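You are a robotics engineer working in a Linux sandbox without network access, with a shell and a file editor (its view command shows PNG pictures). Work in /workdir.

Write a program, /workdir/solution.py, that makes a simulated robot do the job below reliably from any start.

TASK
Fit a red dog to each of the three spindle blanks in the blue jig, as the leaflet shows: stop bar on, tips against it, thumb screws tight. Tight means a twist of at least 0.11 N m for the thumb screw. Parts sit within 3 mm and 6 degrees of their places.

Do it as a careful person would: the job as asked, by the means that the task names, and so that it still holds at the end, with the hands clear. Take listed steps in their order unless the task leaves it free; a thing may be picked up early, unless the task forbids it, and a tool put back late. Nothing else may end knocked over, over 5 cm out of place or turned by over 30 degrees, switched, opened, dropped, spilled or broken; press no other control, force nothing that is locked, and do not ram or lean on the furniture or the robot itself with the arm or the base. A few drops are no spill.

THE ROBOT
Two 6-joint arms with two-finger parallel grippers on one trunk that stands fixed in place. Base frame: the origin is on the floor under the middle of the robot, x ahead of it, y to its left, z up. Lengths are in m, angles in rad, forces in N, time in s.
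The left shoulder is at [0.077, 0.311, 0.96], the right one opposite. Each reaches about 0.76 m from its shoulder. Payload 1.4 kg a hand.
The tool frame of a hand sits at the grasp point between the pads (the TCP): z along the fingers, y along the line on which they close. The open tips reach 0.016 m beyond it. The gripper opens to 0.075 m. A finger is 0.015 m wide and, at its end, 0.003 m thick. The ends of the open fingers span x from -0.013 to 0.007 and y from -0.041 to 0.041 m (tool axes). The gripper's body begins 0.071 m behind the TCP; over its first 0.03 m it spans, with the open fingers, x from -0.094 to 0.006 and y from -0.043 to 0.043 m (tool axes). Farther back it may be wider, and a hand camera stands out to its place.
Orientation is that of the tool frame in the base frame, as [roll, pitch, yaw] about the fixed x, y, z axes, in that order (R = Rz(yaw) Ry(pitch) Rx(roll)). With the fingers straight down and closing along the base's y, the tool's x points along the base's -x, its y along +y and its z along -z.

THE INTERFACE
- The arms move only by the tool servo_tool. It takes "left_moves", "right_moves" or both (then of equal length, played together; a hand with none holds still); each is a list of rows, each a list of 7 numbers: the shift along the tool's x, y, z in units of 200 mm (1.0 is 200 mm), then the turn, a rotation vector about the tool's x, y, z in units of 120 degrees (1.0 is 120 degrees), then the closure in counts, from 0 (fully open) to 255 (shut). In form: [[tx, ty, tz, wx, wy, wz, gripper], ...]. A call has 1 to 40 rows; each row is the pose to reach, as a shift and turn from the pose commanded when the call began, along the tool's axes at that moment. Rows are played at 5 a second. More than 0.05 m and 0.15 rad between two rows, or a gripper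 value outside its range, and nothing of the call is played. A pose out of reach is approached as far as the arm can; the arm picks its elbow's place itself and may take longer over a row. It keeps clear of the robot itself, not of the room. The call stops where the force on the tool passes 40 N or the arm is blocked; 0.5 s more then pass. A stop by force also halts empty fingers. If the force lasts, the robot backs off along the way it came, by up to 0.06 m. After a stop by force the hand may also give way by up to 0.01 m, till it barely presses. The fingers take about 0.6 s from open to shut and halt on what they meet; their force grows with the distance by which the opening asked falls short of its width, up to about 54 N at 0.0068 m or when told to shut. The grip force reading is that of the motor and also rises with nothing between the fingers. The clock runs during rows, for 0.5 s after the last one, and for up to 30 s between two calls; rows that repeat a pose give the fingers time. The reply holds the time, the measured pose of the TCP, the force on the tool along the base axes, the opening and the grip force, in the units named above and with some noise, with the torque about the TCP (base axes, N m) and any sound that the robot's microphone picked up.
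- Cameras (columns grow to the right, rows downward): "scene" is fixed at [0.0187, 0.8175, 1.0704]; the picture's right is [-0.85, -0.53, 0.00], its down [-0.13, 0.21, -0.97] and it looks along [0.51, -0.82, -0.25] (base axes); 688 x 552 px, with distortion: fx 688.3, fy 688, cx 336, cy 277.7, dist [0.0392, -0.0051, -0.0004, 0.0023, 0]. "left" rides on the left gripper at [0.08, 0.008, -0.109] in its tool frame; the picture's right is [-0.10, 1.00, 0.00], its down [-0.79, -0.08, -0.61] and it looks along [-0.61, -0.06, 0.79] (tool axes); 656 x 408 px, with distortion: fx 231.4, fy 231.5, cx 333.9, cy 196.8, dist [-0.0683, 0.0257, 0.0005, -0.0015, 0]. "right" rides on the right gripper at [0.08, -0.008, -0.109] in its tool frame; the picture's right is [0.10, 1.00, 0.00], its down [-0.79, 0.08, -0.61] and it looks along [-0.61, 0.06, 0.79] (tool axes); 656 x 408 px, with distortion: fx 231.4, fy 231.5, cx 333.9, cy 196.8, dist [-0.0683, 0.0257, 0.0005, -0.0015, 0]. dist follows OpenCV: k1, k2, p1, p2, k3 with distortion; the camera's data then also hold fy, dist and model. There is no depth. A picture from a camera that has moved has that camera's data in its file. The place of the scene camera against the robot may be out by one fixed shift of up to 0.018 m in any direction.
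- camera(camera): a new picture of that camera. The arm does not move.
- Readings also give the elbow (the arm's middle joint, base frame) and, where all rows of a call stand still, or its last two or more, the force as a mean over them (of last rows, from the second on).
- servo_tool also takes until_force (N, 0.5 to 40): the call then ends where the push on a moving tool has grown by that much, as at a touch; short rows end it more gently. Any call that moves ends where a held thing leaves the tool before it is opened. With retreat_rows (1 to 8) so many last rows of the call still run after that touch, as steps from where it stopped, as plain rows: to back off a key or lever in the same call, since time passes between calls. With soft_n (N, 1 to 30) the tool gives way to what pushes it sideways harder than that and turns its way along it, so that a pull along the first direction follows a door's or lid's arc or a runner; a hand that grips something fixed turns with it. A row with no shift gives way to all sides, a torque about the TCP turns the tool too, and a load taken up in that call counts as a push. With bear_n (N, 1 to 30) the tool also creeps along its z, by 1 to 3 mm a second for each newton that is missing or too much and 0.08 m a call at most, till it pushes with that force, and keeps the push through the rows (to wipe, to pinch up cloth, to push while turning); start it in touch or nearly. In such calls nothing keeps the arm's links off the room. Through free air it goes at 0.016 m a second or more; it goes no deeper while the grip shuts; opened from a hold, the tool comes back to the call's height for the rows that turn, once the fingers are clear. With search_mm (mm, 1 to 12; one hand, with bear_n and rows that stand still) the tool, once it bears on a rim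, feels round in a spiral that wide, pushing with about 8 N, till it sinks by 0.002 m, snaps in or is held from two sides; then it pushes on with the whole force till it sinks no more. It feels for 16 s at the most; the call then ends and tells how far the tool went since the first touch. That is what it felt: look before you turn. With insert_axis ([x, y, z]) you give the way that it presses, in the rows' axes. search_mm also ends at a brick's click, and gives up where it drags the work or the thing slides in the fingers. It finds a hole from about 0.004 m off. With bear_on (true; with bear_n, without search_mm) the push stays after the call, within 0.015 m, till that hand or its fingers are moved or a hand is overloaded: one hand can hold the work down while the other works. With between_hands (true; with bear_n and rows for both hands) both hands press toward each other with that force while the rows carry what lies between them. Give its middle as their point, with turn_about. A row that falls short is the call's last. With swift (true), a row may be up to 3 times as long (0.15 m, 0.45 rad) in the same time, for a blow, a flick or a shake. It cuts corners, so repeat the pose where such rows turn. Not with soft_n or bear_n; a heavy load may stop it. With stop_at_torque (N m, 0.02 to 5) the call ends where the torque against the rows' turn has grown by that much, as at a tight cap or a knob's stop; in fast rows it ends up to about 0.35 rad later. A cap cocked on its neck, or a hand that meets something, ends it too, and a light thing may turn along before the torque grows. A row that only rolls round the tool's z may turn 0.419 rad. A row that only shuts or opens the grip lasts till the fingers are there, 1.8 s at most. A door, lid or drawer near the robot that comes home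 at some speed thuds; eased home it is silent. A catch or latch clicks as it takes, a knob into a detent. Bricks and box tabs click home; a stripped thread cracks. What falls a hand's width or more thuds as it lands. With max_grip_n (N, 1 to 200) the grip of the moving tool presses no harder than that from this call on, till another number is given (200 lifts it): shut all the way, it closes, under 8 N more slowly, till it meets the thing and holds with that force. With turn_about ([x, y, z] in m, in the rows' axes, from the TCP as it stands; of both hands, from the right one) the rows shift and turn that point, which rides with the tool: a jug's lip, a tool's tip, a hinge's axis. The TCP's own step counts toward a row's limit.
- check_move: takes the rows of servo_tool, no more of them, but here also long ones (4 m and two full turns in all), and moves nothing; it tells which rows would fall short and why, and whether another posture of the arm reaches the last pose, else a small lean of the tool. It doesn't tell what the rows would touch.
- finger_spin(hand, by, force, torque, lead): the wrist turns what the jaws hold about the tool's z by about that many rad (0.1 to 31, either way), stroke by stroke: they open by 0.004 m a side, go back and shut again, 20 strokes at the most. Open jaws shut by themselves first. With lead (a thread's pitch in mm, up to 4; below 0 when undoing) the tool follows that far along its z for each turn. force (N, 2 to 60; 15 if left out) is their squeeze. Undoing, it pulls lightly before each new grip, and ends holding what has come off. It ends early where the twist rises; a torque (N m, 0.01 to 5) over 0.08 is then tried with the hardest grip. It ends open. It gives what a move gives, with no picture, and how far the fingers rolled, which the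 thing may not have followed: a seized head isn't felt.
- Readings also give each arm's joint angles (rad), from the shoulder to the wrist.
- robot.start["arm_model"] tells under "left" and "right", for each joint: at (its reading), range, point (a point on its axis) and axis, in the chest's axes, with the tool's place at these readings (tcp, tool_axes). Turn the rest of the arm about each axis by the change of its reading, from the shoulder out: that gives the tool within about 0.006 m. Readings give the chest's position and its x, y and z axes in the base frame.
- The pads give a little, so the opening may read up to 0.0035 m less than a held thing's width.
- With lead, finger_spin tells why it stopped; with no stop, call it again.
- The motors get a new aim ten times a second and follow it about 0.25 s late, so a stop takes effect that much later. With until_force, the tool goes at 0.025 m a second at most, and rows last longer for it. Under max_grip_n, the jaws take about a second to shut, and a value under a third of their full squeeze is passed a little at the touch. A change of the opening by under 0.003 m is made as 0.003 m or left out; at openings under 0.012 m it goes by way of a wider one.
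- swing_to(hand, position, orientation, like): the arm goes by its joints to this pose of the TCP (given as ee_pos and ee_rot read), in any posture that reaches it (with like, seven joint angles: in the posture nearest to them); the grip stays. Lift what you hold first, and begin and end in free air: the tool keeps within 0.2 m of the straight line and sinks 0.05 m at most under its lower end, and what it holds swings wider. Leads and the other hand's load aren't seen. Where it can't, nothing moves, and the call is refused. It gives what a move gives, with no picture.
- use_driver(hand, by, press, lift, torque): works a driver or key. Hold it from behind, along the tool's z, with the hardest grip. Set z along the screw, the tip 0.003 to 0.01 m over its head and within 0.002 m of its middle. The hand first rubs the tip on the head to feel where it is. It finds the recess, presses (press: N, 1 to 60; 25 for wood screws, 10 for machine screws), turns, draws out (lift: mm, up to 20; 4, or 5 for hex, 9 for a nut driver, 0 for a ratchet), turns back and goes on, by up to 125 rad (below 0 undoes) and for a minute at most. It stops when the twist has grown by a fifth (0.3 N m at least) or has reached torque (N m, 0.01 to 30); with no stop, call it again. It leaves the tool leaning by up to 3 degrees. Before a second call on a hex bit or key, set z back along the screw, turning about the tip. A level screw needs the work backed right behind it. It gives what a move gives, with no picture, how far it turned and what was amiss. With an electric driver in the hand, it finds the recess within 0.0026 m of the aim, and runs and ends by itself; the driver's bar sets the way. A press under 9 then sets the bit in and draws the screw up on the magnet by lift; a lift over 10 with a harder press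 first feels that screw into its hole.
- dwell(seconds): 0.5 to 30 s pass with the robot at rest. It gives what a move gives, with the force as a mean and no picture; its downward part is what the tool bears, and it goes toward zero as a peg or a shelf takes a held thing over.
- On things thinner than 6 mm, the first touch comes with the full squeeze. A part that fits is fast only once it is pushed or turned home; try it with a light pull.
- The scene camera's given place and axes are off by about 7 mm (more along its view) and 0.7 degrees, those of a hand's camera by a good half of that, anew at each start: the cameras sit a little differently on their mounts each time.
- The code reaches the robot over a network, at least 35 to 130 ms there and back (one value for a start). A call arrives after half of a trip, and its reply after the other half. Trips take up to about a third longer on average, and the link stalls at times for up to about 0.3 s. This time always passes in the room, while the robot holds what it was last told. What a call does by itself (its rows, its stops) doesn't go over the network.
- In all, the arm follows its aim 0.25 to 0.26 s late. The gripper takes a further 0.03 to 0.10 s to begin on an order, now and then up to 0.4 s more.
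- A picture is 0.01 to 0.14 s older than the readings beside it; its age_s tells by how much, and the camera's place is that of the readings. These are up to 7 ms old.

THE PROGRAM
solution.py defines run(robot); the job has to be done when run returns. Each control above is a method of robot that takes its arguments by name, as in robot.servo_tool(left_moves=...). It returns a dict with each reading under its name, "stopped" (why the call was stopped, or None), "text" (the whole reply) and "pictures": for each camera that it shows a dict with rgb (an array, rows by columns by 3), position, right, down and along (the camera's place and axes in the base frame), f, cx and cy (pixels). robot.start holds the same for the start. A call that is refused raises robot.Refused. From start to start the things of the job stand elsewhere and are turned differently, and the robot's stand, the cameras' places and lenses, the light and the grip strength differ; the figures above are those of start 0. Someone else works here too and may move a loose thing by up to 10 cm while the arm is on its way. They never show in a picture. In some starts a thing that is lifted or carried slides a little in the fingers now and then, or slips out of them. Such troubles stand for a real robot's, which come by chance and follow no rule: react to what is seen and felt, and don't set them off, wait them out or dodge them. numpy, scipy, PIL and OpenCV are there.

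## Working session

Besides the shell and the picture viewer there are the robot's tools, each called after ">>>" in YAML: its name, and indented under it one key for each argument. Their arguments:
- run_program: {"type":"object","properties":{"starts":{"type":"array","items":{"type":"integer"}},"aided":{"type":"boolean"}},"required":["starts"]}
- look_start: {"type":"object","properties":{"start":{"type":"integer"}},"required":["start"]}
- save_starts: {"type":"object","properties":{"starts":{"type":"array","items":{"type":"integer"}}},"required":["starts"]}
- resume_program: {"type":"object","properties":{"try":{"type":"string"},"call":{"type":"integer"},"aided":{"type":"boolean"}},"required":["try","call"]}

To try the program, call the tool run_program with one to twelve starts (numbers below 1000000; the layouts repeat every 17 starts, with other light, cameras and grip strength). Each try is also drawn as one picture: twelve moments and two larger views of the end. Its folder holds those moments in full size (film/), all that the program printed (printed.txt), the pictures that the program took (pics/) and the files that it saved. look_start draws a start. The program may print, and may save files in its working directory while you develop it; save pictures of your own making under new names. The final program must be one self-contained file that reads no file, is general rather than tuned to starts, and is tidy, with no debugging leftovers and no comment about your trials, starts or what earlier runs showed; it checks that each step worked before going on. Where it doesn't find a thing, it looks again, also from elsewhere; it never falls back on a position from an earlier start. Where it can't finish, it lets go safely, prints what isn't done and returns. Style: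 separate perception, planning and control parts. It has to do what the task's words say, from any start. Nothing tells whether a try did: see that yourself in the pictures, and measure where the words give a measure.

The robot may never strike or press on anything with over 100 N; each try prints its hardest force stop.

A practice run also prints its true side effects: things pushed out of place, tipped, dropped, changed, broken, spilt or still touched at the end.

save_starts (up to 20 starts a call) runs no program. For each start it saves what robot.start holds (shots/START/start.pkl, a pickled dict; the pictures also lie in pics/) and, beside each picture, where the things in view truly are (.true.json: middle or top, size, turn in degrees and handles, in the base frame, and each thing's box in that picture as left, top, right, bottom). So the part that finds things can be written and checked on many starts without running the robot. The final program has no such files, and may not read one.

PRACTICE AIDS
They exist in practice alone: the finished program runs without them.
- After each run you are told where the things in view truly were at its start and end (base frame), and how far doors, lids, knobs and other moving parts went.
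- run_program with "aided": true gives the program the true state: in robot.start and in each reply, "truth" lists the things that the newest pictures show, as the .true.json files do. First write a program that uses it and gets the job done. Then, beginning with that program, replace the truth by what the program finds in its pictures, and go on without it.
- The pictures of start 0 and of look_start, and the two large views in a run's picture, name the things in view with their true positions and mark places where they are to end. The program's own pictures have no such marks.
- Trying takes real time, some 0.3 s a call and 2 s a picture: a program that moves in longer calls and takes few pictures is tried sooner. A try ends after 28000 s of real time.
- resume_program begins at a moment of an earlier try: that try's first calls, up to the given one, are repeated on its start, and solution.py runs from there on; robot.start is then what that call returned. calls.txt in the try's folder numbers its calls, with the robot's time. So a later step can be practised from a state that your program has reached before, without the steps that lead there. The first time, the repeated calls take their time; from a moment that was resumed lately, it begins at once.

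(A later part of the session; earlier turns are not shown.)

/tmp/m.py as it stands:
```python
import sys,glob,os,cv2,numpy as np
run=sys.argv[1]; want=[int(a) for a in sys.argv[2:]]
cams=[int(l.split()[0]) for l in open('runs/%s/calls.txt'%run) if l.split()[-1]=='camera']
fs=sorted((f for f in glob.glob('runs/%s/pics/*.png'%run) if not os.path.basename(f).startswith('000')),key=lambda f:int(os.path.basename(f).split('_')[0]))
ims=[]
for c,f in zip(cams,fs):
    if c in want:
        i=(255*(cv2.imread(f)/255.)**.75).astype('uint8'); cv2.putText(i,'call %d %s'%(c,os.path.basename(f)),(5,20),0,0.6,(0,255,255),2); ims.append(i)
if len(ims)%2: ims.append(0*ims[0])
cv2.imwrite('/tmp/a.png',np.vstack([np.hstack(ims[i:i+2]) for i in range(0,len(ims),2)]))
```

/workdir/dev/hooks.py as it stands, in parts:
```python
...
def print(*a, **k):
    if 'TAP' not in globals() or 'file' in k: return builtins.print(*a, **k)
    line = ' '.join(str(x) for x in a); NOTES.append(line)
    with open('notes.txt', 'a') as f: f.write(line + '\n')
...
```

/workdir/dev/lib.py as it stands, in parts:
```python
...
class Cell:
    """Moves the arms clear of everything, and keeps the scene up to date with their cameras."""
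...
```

View /tmp/a.png

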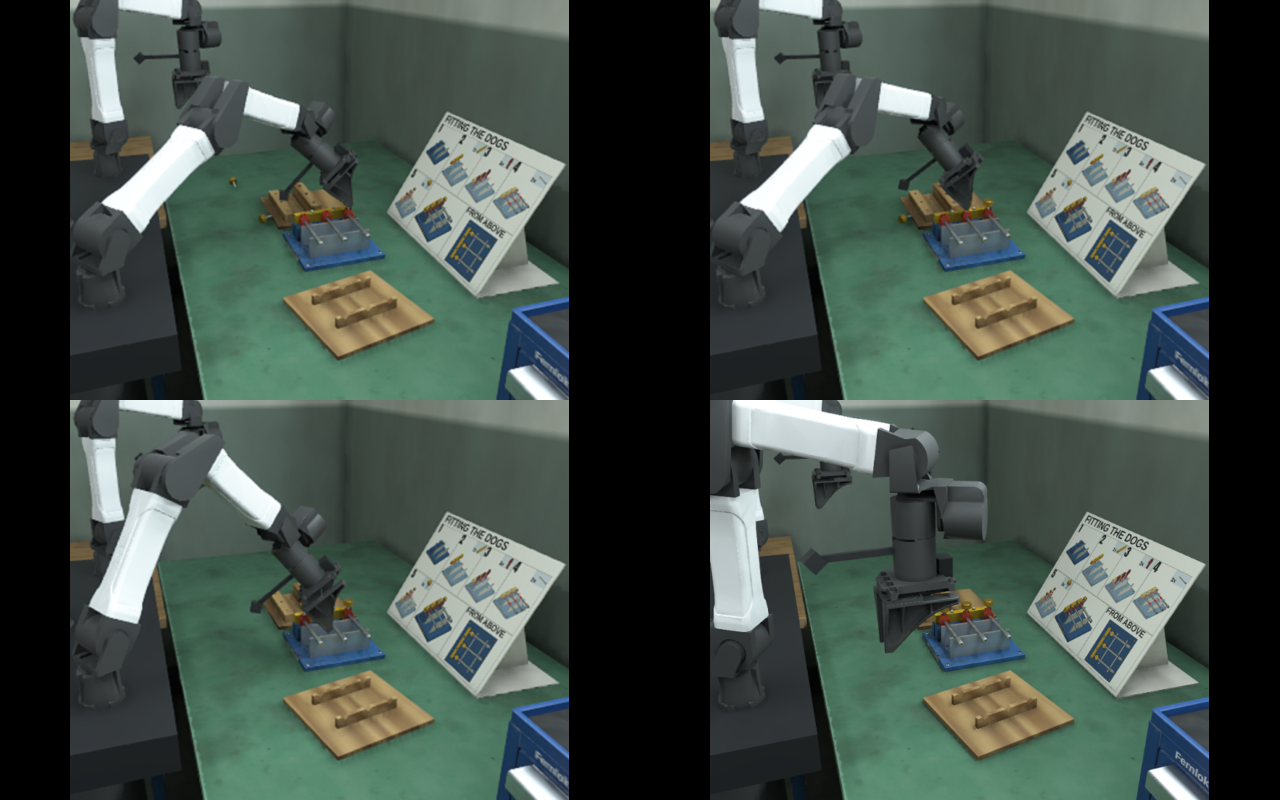

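```bash
cd /workdir && cat dev/hooks.py dev/x_all.py build.py; cat dev/resume.txt; cat shots/0/pics/*scene*.true.json 2>/dev/null | head -c 1500
```

```text
# ---------------- dev hooks ----------------
import pickle, time, sys, os, traceback
np.set_printoptions(precision=2, suppress=True, linewidth=170)
import builtins, re, warnings
warnings.filterwarnings('ignore', 'Gimbal')
NOTES = []
def print(*a, **k):
    if 'TAP' not in globals() or 'file' in k: return builtins.print(*a, **k)
    line = ' '.join(str(x) for x in a); NOTES.append(line)
    with open('notes.txt', 'a') as f: f.write(line + '\n')
def digest(L):
    out = []
    for l in L:
        if l.startswith('checkpoint') and 'setback' not in l: w = l.split(); out.append('%s@%s' % (w[2].replace('_thumb', '').replace('finding_the_things', 'survey').replace('far_', 'f').replace('middle_', 'm').replace('near_', 'n'), w[1]))
        elif l.startswith('checkpoint'): out[-1] += '@' + l.split()[1] + '\n'
        elif re.match(r'#\d+ (aside|search|raked)', l): out.append(l.split()[1])
        elif re.match(r'#\d+ (tip|bar) miss', l): out.append('.')
        elif re.match(r'#\d+ short', l): out.append('s%.1f' % (float(l.split()[2]) * 1e3))
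        elif re.match(r'#\d+ stroke [2-9]\d', l): out.append('T' + l.split()[2] + ':' + re.search(r'\((.*?)\)', l).group(1).replace(' ', '/'))
        elif l.strip() and not l.startswith(('#', 'resumed')): out.append('!!' + l.strip().replace('hand out of reach, approached as far as the arm can', 'short')[:150])
    return ' '.join(out).replace('. .', '..').replace('. .', '..')
def _getstate(s):
    d = {**s.__dict__}
    if 'pic' in d: d['rgb'] = None; d['covered'] = np.packbits(d['covered'])
    return d
PICS = {}
def _setstate(s, d):
    s.__dict__.update(d)
    if d['rgb'] is None:
        import glob
        folder, k = s.pic
        if folder not in PICS: PICS[folder] = sorted((f for f in glob.glob(folder + '/pics/*.png') if not os.path.basename(f).startswith('000')), key=lambda f: int(os.path.basename(f).split('_')[0]))
        s.rgb = cv2.imread(PICS[folder][k])[..., ::-1].copy(); s.covered = np.unpackbits(s.covered).reshape(s.rgb.shape[:2]) > 0
        if 'balance' not in d: s.balance = white_balance({'rgb': cv2.imread(folder + '/pics/000_%s.png' % s.side)[..., ::-1]}) if not os.environ.get('NOBAL') else np.ones(3, np.float32)
Shot.__getstate__ = _getstate; Shot.__setstate__ = _setstate
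class Tap:
    """logs calls"""
    def __init__(s, robot):
        s._r = robot; s.shots = []; s.start = robot.start; s.Refused = robot.Refused; s.n = 0; s.log = []; s.truth = robot.start.get('truth'); s.t0 = time.time(); s.clock = robot.start.get('clock', 0)
    def __getattr__(s, name):
        if name.startswith('_'): raise AttributeError(name)
        f = getattr(s._r, name)
        def g(**kw):
            try: r = f(**kw)
            except s.Refused as e:
                print('REFUSED', name, e); raise
            s.n += 1; s.clock = r.get('clock', s.clock)
            if r.get('truth'): s.truth = r['truth']
            odd = [l for l in r.get('text', '').split('\n') if l.strip() and name != 'camera' and not l.startswith(('left_', 'right_', 'clock', 'chest', 'stops so far')) and 'joints allow a turn' not in l]
            if odd or r.get('stopped'): print('   [#%d %s: %s]' % (s.n, name, ' | '.join(odd)[:300] or r['stopped']))
            return r
        return g
import copyreg
class _P(pickle.Pickler):
    def persistent_id(s, o):
        if isinstance(o, Tap): return 'robot'
class _U(pickle.Unpickler):
    robot = None
    def persistent_load(s, pid): return s.robot
    def find_class(s, m, n): return globals()[n] if n in globals() and not m.startswith(('numpy', 'scipy', 'builtins')) else super().find_class(m, n)
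import types
_mod = sys.modules.setdefault('job_state', types.ModuleType('job_state'))
for _c in [v for v in list(globals().values()) if isinstance(v, type) and v.__module__ == globals().get('__name__', 'builtins')]:
    try: _c.__module__ = 'job_state'; setattr(_mod, _c.__name__, _c)
    except Exception: pass
def dump(o, f):
    with open(f, 'wb') as h: _P(h).dump(o)
def undump(f, robot=None):
    with open(f, 'rb') as h:
        u = _U(h); u.robot = robot; return u.load()
def pstr(T):
    return '%s rpy %s' % ((T[:3, 3] * 1000).round(1), np.degrees(Rotation.from_matrix(T[:3, :3]).as_euler('xyz')).round(1))
def tstr(t): return 'rot %s mm %s' % (np.degrees(t[:3]).round(2), (t[3:] * 1000).round(2))
def draw(shot, things, k=2, box=None, gamma=.8, dots=True):
    from PIL import Image, ImageDraw
    box = box or (0, 0, shot.rgb.shape[1], shot.rgb.shape[0])
    im = Image.fromarray((255 * (shot.rgb / 255.) ** gamma).astype('uint8')).crop(box); im = im.resize((int(im.width * k), int(im.height * k)), Image.BICUBIC); d = ImageDraw.Draw(im)
    for t in things:
        if hasattr(t.shape, 'points') and dots:
            for u in (outline(shot, shot.pose, t, [o for o in things if o is not t] + shot.bystanders)[1] - box[:2] + .5) * k - .5:
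                d.ellipse([u[0] - .6, u[1] - .6, u[0] + .6, u[1] + .6], fill=(255, 0, 255))
    return im
def tile(ims, out, cols=2):
    from PIL import Image
    w = max(i.width for i in ims); h = max(i.height for i in ims); W = Image.new('RGB', (w * cols, h * ((len(ims) + cols - 1) // cols)))
    for i, im in enumerate(ims): W.paste(im, ((i % cols) * w, (i // cols) * h))
    W.save(out)
def around(shot, p, half=60):
    u = shot.pixels(np.asarray(p)); x = int(np.clip(u[0], half, 656 - half)); y = int(np.clip(u[1], half, 408 - half)); return (x - half, y - half, x + half, y + half)

RESUME = '/workdir/dev/resume.txt'
def begin(robot, make):
    """dev: wraps the robot, loads a checkpoint when resuming"""
    tap = Tap(robot); global TAP; TAP = tap
    if robot.start.get('clock', 0) > 1:
        f = open(RESUME).read().strip(); job = undump(f, tap); job.__class__ = make; job.arms[0].link.reply = robot.start; tap.n = int(f.split('ck_')[1].split('.')[0].split('_')[0]); print('resumed', f, 'clock', tap.clock)
    else: job = make(tap)
    return tap, job
def checkpoint(job, tag=''):
    if sys.exc_info()[0] not in (None, Setback): print('EXC', traceback.format_exc()[-700:])
    dump(job, 'ck_%d_%s.pkl' % (TAP.n, tag)); print('checkpoint', TAP.n, tag, 'clock', TAP.clock, 'cpu %.0f' % time.process_time(), flush=True)
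_shoot = Cell.shoot
def _tapped(s, arm):
    sh = _shoot(s, arm); sh.truth = TAP.truth; sh.n = TAP.n; sh.pic = (os.getcwd(), len(TAP.shots)); TAP.shots.append(None); return sh
Cell.shoot = _tapped

def _fmt(x):
    if isinstance(x, np.ndarray) and x.shape == (6,) and np.abs(x[3:]).max() < 0.2: return tstr(x)
    if isinstance(x, (float, np.floating)): return '%.4g' % x
    if isinstance(x, (list, tuple)): return '(' + ' '.join(_fmt(y) for y in x) + ')'
    return str(x)
QUIET = {'sight', 'fitting', 'leaflet'}
def _note(s, *a):
    if a[0] not in QUIET and 'TAP' in globals(): print('#%d' % TAP.n, *[_fmt(x) for x in a], flush=True)
Scene.note = _note
_track = Scene.track
def _tracked(s, shots, part, *a, **k):
    if 'TAP' in globals(): dump((s, shots, part, a, k), 'tr_%03d.pkl' % TAP.n)
    ok = _track(s, shots, part, *a, **k)
    if 'TAP' in globals() and DRAW:
        tile([draw(sh, s.others(part) + [part], 3, around(sh, part.middle, 90)) for sh in shots], 'tr_%03d.jpg' % TAP.n, len(shots))
    return ok
DRAW = True
Scene.track = _tracked
def injig(cell, pose):
    return inv(cell.scene.one('jig').pose) @ pose

def _dumping(cls, name):
    f = getattr(cls, name)
    def g(s, *a, **k):
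        if 'TAP' in globals(): dump((s, a, k), '%s_%03d_%d.pkl' % (name, TAP.n, next(_COUNT)))
        return f(s, *a, **k)
    setattr(cls, name, g)
_COUNT = itertools.count()
for _n in DUMPED if 'DUMPED' in globals() else ('recognise',): _dumping(Scene, _n)

_follow = Arm.follow
def _followed(s, *legs, **k):
    q0 = s.joints
    _follow(s, *legs, **k)
    if 'TAP' in globals():
        end = np.array(legs[-1][-1]); prev = np.array(legs[-2][-1]) if len(legs) > 1 else np.array(legs[-1][-2]) if len(legs[-1]) > 1 and k.get('stride', 1) > .02 else q0
        with open('moves.txt', 'a') as f: print(TAP.n, int(s.side == 'right'), k.get('stride', .035), norm(k.get('force', 0)), WEIGHTS[s.load.kind] if s.load else 0, *end, *(s.joints - end), *(end - prev), *s.senses, *twist_between(s.chain.tool(end), s.pose)[3:], file=f)
Arm.follow = _followed
TIME_LIMIT = 3300
def run(robot):
    tap, job = begin(robot, Job); QUIET.update(('locate', 'track')); crash = ''
    try:
        if 'RECOVER' in globals() or job.setbacks: job.recover()
        undone = job.work(); job.stand_back(); checkpoint(job, 'end')
    except Exception: crash = traceback.format_exc(); checkpoint(job, 'fail'); undone = ['crash']
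    builtins.print(digest(NOTES)[-1100:], crash[-900:])
    builtins.print('SUMMARY', 'not done: %s' % undone[:1] if undone else 'all done', 'clock', tap.clock, 'cpu %.0f' % time.process_time(), 'MB', __import__('resource').getrusage(0).ru_maxrss // 1024)
"""dev: concatenates src/*.py; `build.py NAME` appends dev/NAME.py and the dev hooks; `final` strips the notes"""
import glob, sys, os, re
os.chdir('/workdir')
def source():
    return '\n\n\n'.join(open(f).read().strip('\n') for f in sorted(glob.glob('src/[0-9]*.py')))+'\n'
if __name__=='__main__':
    text=source(); open('dev/lib.py','w').write(text)
    if len(sys.argv)>1:
        if sys.argv[1]!='final':
            text+='\n\n'+open('dev/hooks.py').read()+'\n\n'+open('dev/%s.py'%sys.argv[1]).read()
        else:
            text=re.sub(r'(?m)^ +(self\.(scene\.)?note|checkpoint)\(.*\n','',text)
        open('solution.py','w').write(text)
    print(len(text.splitlines()),'lines')
/workdir/runs/030_start5/ck_425_far_thumb_screw.pkl
{"time_s": 0.0, "things": [{"name": "stop bar", "centre": [0.605, 0.275, 0.761], "size": [0.016, 0.14, 0.022], "yaw": -4.0, "tilt": 0, "foot_top_z": [0.75, 0.772], "box": [110, 337, 194, 387]}, {"name": "carrier dog", "centre": [0.54, 0.34, 0.784], "size": [0.012, 0.025, 0.061], "yaw": -94.0, "tilt": 0, "foot_top_z": [0.753, 0.814], "box": [150, 340, 173, 370]}, {"name": "spindle blank", "centre": [0.517, -0.192, 0.77], "size": [0.012, 0.012, 0.14], "yaw": 147.0, "tilt": 90, "foot_top_z": [0.764, 0.776], "box": [369, 270, 429, 288]}, {"name": "carrier dog", "centre": [0.535, 0.28, 0.784], "size": [0.012, 0.025, 0.061], "yaw": -94.0, "tilt": 0, "foot_top_z": [0.753, 0.814], "box": [192, 325, 214, 354]}, {"name": "spindle blank", "centre": [0.565, -0.206, 0.77], "size": [0.012, 0.012, 0.14],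 "yaw": 73.0, "tilt": 90, "foot_top_z": [0.764, 0.776], "box": [349, 264, 408, 283]}, {"name": "carrier dog", "centre": [0.531, 0.221, 0.784], "size": [0.012, 0.025, 0.061], "yaw": -94.0, "tilt": 0, "foot_top_z": [0.753, 0.814], "box": [229, 313, 250, 340]}, {"name": "spindle blank", "centre": [0.613, -0.22, 0.77], "size": [0.012, 0.012, 0.14], "yaw": 0.0, "tilt": 90, "foot_top_z": [0.764, 0.776], "box": [330, 259, 388, 276]}, {"name": "thumb screw", "centre": [0.421, 0.458, 0.751], "size": [0.022, 0.022, 0.035], "yaw": 104.0, "tilt": 90, "foot_top_z": [0.737, 0.765], "box": [139, 461, 183, 491]}, {"name": "thumb screw", "centre": [0.38, 0.369, 0.751], "size": [0.022, 0.022, 0.035], "yaw": -
```

```bash
cd /workdir && cp -r src backup/src10 && cat > dev/x_creep.py <<'E'
def show(robot, tag):
    r = robot.camera(camera='scene'); t = r['truth']; t = t['things'] if isinstance(t, dict) else t
    builtins.print(tag, '%.0f' % r['clock'], *['%s %s y%.0f t%.0f |' % (x['name'][:7], [round(c * 1e3, 1) for c in x['centre']], x['yaw'], x['tilt']) for x in t if x['centre'][0] > .56 and abs(x['centre'][1]) < .1 and x['name'][:3] in ('spi', 'car', 'thu')])
def run(robot):
    show(robot, 'start')
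    for k in range(8):
        for _ in range(3): robot.dwell(seconds=30)
        show(robot, k)
E
python3 build.py x_creep
```

```text
3271 lines
```

>>> resume_program:
  try: "044_start63"
  call: 671
  aided: true

```text
start 63: the program crashed; ended at 1254 s after 1 calls; force stops 0; side effects: none; picture: runs/045_start63/film.png
truly, at the start (base frame, m): stop bar middle [0.658, 0.179, 0.761], turned 49.0 degrees; carrier dog middle [0.55, 0.235, 0.784], turned -90.0 degrees; spindle blank middle [0.444, -0.319, 0.77], turned 176.0 degrees; carrier dog middle [0.55, 0.175, 0.784], turned -90.0 degrees; spindle blank middle [0.493, -0.309, 0.77], turned 102.0 degrees; carrier dog middle [0.55, 0.115, 0.784], turned -90.0 degrees; spindle blank middle [0.542, -0.298, 0.77], turned 28.0 degrees; thumb screw middle [0.462, 0.308, 0.751], turned -12.0 degrees; thumb screw middle [0.406, 0.212, 0.751], turned -170.0 degrees; thumb screw middle [0.427, 0.134, 0.751], turned 114.0 degrees; blank board middle [0.493, -0.309, 0.755], turned -78.0 degrees; dog board middle [0.55, 0.175, 0.763], turned -90.0 degrees
truly, at the end (base frame, m): stop bar middle [0.54, 0.015, 0.795], turned 90.0 degrees; carrier dog middle [0.595, -0.012, 0.785], turned -93.0 degrees; spindle blank middle [0.485, -0.063, 0.798], turned 0.0 degrees; carrier dog middle [0.485, -0.012, 0.785], turned -90.0 degrees; spindle blank middle [0.54, -0.064, 0.798], turned 0.0 degrees; carrier dog middle [0.54, -0.012, 0.785], turned -90.0 degrees; spindle blank middle [0.595, -0.063, 0.798], turned 0.0 degrees; thumb screw middle [0.395, 0.409, 0.748], turned 135.0 degrees; thumb screw middle [0.595, -0.012, 0.82], turned 102.0 degrees; thumb screw middle [0.427, 0.134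, 0.751], turned 114.0 degrees; dog board middle [0.55, 0.175, 0.763], turned -90.0 degrees; dog fitting leaflet middle [0.834, -0.134, 0.873], turned -91.0 degrees; blank board middle [0.494, -0.309, 0.755], turned -78.0 degrees
Traceback (most recent call last):
  File "solution.py", line 3268, in run
    show(robot, 'start')
    ~~~~^^^^^^^^^^^^^^^^
  File "solution.py", line 3266, in show
    builtins.print(tag, '%.0f' % r['clock'], *['%s %s y%.0f t%.0f |' % (x['name'][:7], [round(c * 1e3, 1) for c in x['centre']], x['yaw'], x['tilt']) for x in t if x['centre'][0] > .56 and abs(x['centre'][1]) < .1 and x['name'][:3] in ('spi', 'car', 'thu')])
                                 ~^^^^^^^^^
KeyError: 'clock'
```

```bash
cd /workdir && sed -i "s/'%.0f' % r\['clock'\], //" dev/x_creep.py && python3 build.py x_creep
```

```text
3271 lines
```

>>> resume_program:
  try: "044_start63"
  call: 671
  aided: true

```text
start 63: the program ran to its end; ended at 1988 s after 33 calls; force stops 0; side effects: none; picture: runs/046_start63/film.png
truly, at the start (base frame, m): stop bar middle [0.658, 0.179, 0.761], turned 49.0 degrees; carrier dog middle [0.55, 0.235, 0.784], turned -90.0 degrees; spindle blank middle [0.444, -0.319, 0.77], turned 176.0 degrees; carrier dog middle [0.55, 0.175, 0.784], turned -90.0 degrees; spindle blank middle [0.493, -0.309, 0.77], turned 102.0 degrees; carrier dog middle [0.55, 0.115, 0.784], turned -90.0 degrees; spindle blank middle [0.542, -0.298, 0.77], turned 28.0 degrees; thumb screw middle [0.462, 0.308, 0.751], turned -12.0 degrees; thumb screw middle [0.406, 0.212, 0.751], turned -170.0 degrees; thumb screw middle [0.427, 0.134, 0.751], turned 114.0 degrees; blank board middle [0.493, -0.309, 0.755], turned -78.0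 degrees; dog board middle [0.55, 0.175, 0.763], turned -90.0 degrees
truly, at the end (base frame, m): stop bar middle [0.54, 0.015, 0.795], turned 90.0 degrees; carrier dog middle [0.595, -0.012, 0.785], turned -93.0 degrees; spindle blank middle [0.485, -0.063, 0.798], turned 0.0 degrees; carrier dog middle [0.485, -0.012, 0.785], turned -90.0 degrees; spindle blank middle [0.54, -0.064, 0.798], turned 0.0 degrees; carrier dog middle [0.54, -0.012, 0.785], turned -90.0 degrees; spindle blank middle [0.595, -0.063, 0.798], turned 0.0 degrees; thumb screw middle [0.395, 0.409, 0.748], turned 135.0 degrees; thumb screw middle [0.595, -0.012, 0.82], turned 102.0 degrees; thumb screw middle [0.427, 0.134, 0.751], turned 114.0 degrees; dog board middle [0.55, 0.175, 0.763], turned -90.0 degrees; dog fitting leaflet middle [0.834, -0.134, 0.873], turned -91.0 degrees; blank board middle [0.494, -0.309, 0.755], turned -78.0 degrees
start carrier [595.0, -12.0, 785.0] y-93 t0 | spindle [595.0, -63.0, 798.0] y0 t90 | thumb s [595.0, -12.0, 820.0] y102 t0 |
0 carrier [595.0, -12.0, 785.0] y-93 t0 | spindle [595.0, -63.0, 798.0] y0 t90 | thumb s [595.0, -12.0, 820.0] y102 t0 |
1 carrier [595.0, -12.0, 785.0] y-93 t0 | spindle [595.0, -63.0, 798.0] y0 t90 | thumb s [595.0, -12.0, 820.0] y102 t0 |
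2 carrier [595.0, -12.0, 785.0] y-93 t0 | spindle [595.0, -63.0, 798.0] y0 t90 | thumb s [595.0, -12.0, 820.0] y102 t0 |
3 carrier [595.0, -12.0, 785.0] y-93 t0 | spindle [595.0, -63.0, 798.0] y0 t90 | thumb s [595.0, -12.0, 820.0] y102 t0 |
4 carrier [595.0, -12.0, 785.0] y-93 t0 | spindle [595.0, -63.0, 798.0] y0 t90 | thumb s [595.0, -12.0, 820.0] y102 t0 |
5 carrier [595.0, -12.0, 785.0] y-93 t0 | spindle [595.0, -63.0, 798.0] y0 t90 | thumb s [595.0, -12.0, 820.0] y102 t0 |
6 carrier [595.0, -12.0, 785.0] y-93 t0 | spindle [595.0, -63.0, 798.0] y0 t90 | thumb s [595.0, -12.0, 820.0] y102 t0 |
7 carrier [595.0, -12.0, 785.0] y-93 t0 | spindle [595.0, -63.0, 798.0] y0 t90 | thumb s [595.0, -12.0, 820.0] y102 t0 |
```

```bash
cd /workdir && cat > dev/x_watch.py <<'E'
LAST = [None]
def watch_truth(tag):
    r = TAP._r.camera(camera='scene'); TAP.shots.append(None); t = r['truth']; t = t['things'] if isinstance(t, dict) else t
    line = ' '.join('%s %s y%.0f t%.0f |' % (x['name'][:3], [round(c * 1e3) for c in x['centre']], x['yaw'], x['tilt']) for x in sorted(t, key=lambda x: (x['name'], -x['centre'][0])) if abs(x['centre'][0] - .54) < .08 and abs(x['centre'][1]) < .1 and x['name'][:3] in ('spi', 'car', 'sto'))
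    if line != LAST[0]: print('#%d TRUTH' % TAP.n, tag, line)
    LAST[0] = line
_shoot2 = Cell.shoot
def _watched(s, arm):
    sh = _shoot2(s, arm); watch_truth(arm.side); return sh
Cell.shoot = _watched
E
cat dev/x_all.py >> dev/x_watch.py; echo /workdir/runs/044_start63/ck_671_far_thumb_screw.pkl > dev/resume.txt; python3 build.py x_watch
```

```text
3282 lines
```

>>> resume_program:
  try: "044_start63"
  call: 671
  aided: true

```text
start 63: the program ran to its end; ended at 2043 s after 449 calls; force stops 0; side effects: none; picture: runs/047_start63/film.png
truly, at the start (base frame, m): stop bar middle [0.658, 0.179, 0.761], turned 49.0 degrees; carrier dog middle [0.55, 0.235, 0.784], turned -90.0 degrees; spindle blank middle [0.444, -0.319, 0.77], turned 176.0 degrees; carrier dog middle [0.55, 0.175, 0.784], turned -90.0 degrees; spindle blank middle [0.493, -0.309, 0.77], turned 102.0 degrees; carrier dog middle [0.55, 0.115, 0.784], turned -90.0 degrees; spindle blank middle [0.542, -0.298, 0.77], turned 28.0 degrees; thumb screw middle [0.462, 0.308, 0.751], turned -12.0 degrees; thumb screw middle [0.406, 0.212, 0.751], turned -170.0 degrees; thumb screw middle [0.427, 0.134, 0.751], turned 114.0 degrees; blank board middle [0.493, -0.309, 0.755], turned -78.0 degrees; dog board middle [0.55, 0.175, 0.763], turned -90.0 degrees
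truly, at the end (base frame, m): stop bar middle [0.54, 0.015, 0.795], turned 90.0 degrees; carrier dog middle [0.595, -0.012, 0.785], turned -93.0 degrees; spindle blank middle [0.485, -0.063, 0.798], turned 0.0 degrees; carrier dog middle [0.485, -0.012, 0.785], turned -93.0 degrees; spindle blank middle [0.54, -0.063, 0.798], turned 0.0 degrees; carrier dog middle [0.54, -0.012, 0.785], turned -93.0 degrees; spindle blank middle [0.595, -0.063, 0.798], turned 0.0 degrees; thumb screw middle [0.54, -0.012, 0.82], turned -50.0 degrees; thumb screw middle [0.595, -0.012, 0.82], turned 102.0 degrees; thumb screw middle [0.485, -0.012, 0.82], turned -143.0 degrees; blank board middle [0.494, -0.309, 0.755], turned -78.0 degrees
.. s0.0 T27:0.04/0.01 T27:0.01/0.01 T27:-0.01/0.06 T27:0.05/0.03 T27:0.25/0.28 mscrew@877 . s-0.2 T27:0.26/0.22 nscrew@1047 end@1048 
SUMMARY all done clock 2042.9 cpu 46 MB 242
```

```bash
cd /workdir && python3 build.py x_all >/dev/null; grep TRUTH runs/047_start63/notes.txt | cut -c1-330 | head -20; python3 /tmp/m.py 044_start63 887 890 893 895 916 917 920 921
```

```text
#676 TRUTH left car [595, -12, 785] y-93 t0 | car [540, -12, 785] y-90 t0 | car [485, -12, 785] y-90 t0 | spi [595, -63, 798] y0 t90 | spi [540, -64, 798] y0 t90 | spi [485, -63, 798] y0 t90 | sto [540, 15, 795] y90 t0 |
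#709 TRUTH left car [595, -12, 785] y-93 t0 | car [540, -12, 785] y-90 t1 | car [485, -12, 785] y-90 t0 | spi [595, -63, 798] y0 t90 | spi [540, -64, 798] y0 t90 | spi [485, -63, 798] y0 t90 | sto [540, 15, 795] y90 t0 |
#713 TRUTH left car [595, -12, 785] y-93 t0 | car [540, -11, 785] y-90 t0 | car [485, -12, 785] y-90 t0 | spi [595, -63, 798] y0 t90 | spi [540, -64, 798] y0 t90 | spi [485, -63, 798] y0 t90 | sto [540, 15, 795] y90 t0 |
#717 TRUTH left car [595, -12, 785] y-93 t0 | car [540, -12, 785] y-90 t2 | car [485, -12, 785] y-90 t0 | spi [595, -63, 798] y0 t90 | spi [540, -64, 798] y0 t90 | spi [485, -63, 798] y0 t90 | sto [540, 15, 795] y90 t0 |
#723 TRUTH left car [595, -12, 785] y-93 t0 | car [540, -12, 785] y-90 t0 | car [485, -12, 785] y-90 t0 | spi [595, -63, 798] y0 t90 | spi [540, -64, 798] y0 t90 | spi [485, -63, 798] y0 t90 | sto [540, 15, 795] y90 t0 |
#735 TRUTH right car [595, -12, 785] y-93 t0 | car [540, -12, 785] y-90 t0 | car [485, -12, 785] y-90 t0 | spi [595, -63, 798] y0 t90 | spi [540, -63, 798] y0 t90 | spi [485, -63, 798] y0 t90 | sto [540, 15, 795] y90 t0 |
#750 TRUTH right car [595, -12, 785] y-93 t0 | car [540, -12, 785] y-93 t0 | car [485, -12, 785] y-90 t0 | spi [595, -63, 798] y0 t90 | spi [540, -63, 798] y0 t90 | spi [485, -63, 798] y0 t90 | sto [540, 15, 795] y90 t0 |
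#868 TRUTH right car [595, -12, 785] y-93 t0 | car [540, -12, 785] y-92 t0 | car [485, -12, 785] y-90 t0 | spi [595, -63, 798] y0 t90 | spi [540, -63, 798] y0 t90 | spi [485, -63, 798] y0 t90 | sto [540, 15, 795] y90 t0 |
#876 TRUTH right car [595, -12, 785] y-93 t0 | car [540, -12, 785] y-93 t0 | car [485, -12, 785] y-90 t0 | spi [595, -63, 798] y0 t90 | spi [540, -63, 798] y0 t90 | spi [485, -63, 798] y0 t90 | sto [540, 15, 795] y90 t0 |
#915 TRUTH left car [595, -12, 785] y-93 t0 | car [540, -12, 785] y-93 t0 | car [485, -12, 785] y-90 t2 | spi [595, -63, 798] y0 t90 | spi [540, -63, 798] y0 t90 | spi [485, -64, 798] y1 t90 | sto [540, 15, 795] y90 t0 |
#921 TRUTH left car [595, -12, 785] y-93 t0 | car [540, -12, 785] y-93 t0 | car [485, -12, 785] y-89 t0 | spi [595, -63, 798] y0 t90 | spi [540, -63, 798] y0 t90 | spi [485, -64, 798] y0 t90 | sto [540, 15, 795] y90 t0 |
#933 TRUTH right car [595, -12, 785] y-93 t0 | car [540, -12, 785] y-93 t0 | car [485, -12, 785] y-89 t0 | spi [595, -63, 798] y0 t90 | spi [540, -63, 798] y0 t90 | spi [485, -63, 798] y0 t90 | sto [540, 15, 795] y90 t0 |
#948 TRUTH right car [595, -12, 785] y-93 t0 | car [540, -12, 785] y-93 t0 | car [485, -12, 785] y-93 t0 | spi [595, -63, 798] y0 t90 | spi [540, -63, 798] y0 t90 | spi [485, -63, 798] y0 t90 | sto [540, 15, 795] y90 t0 |
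```

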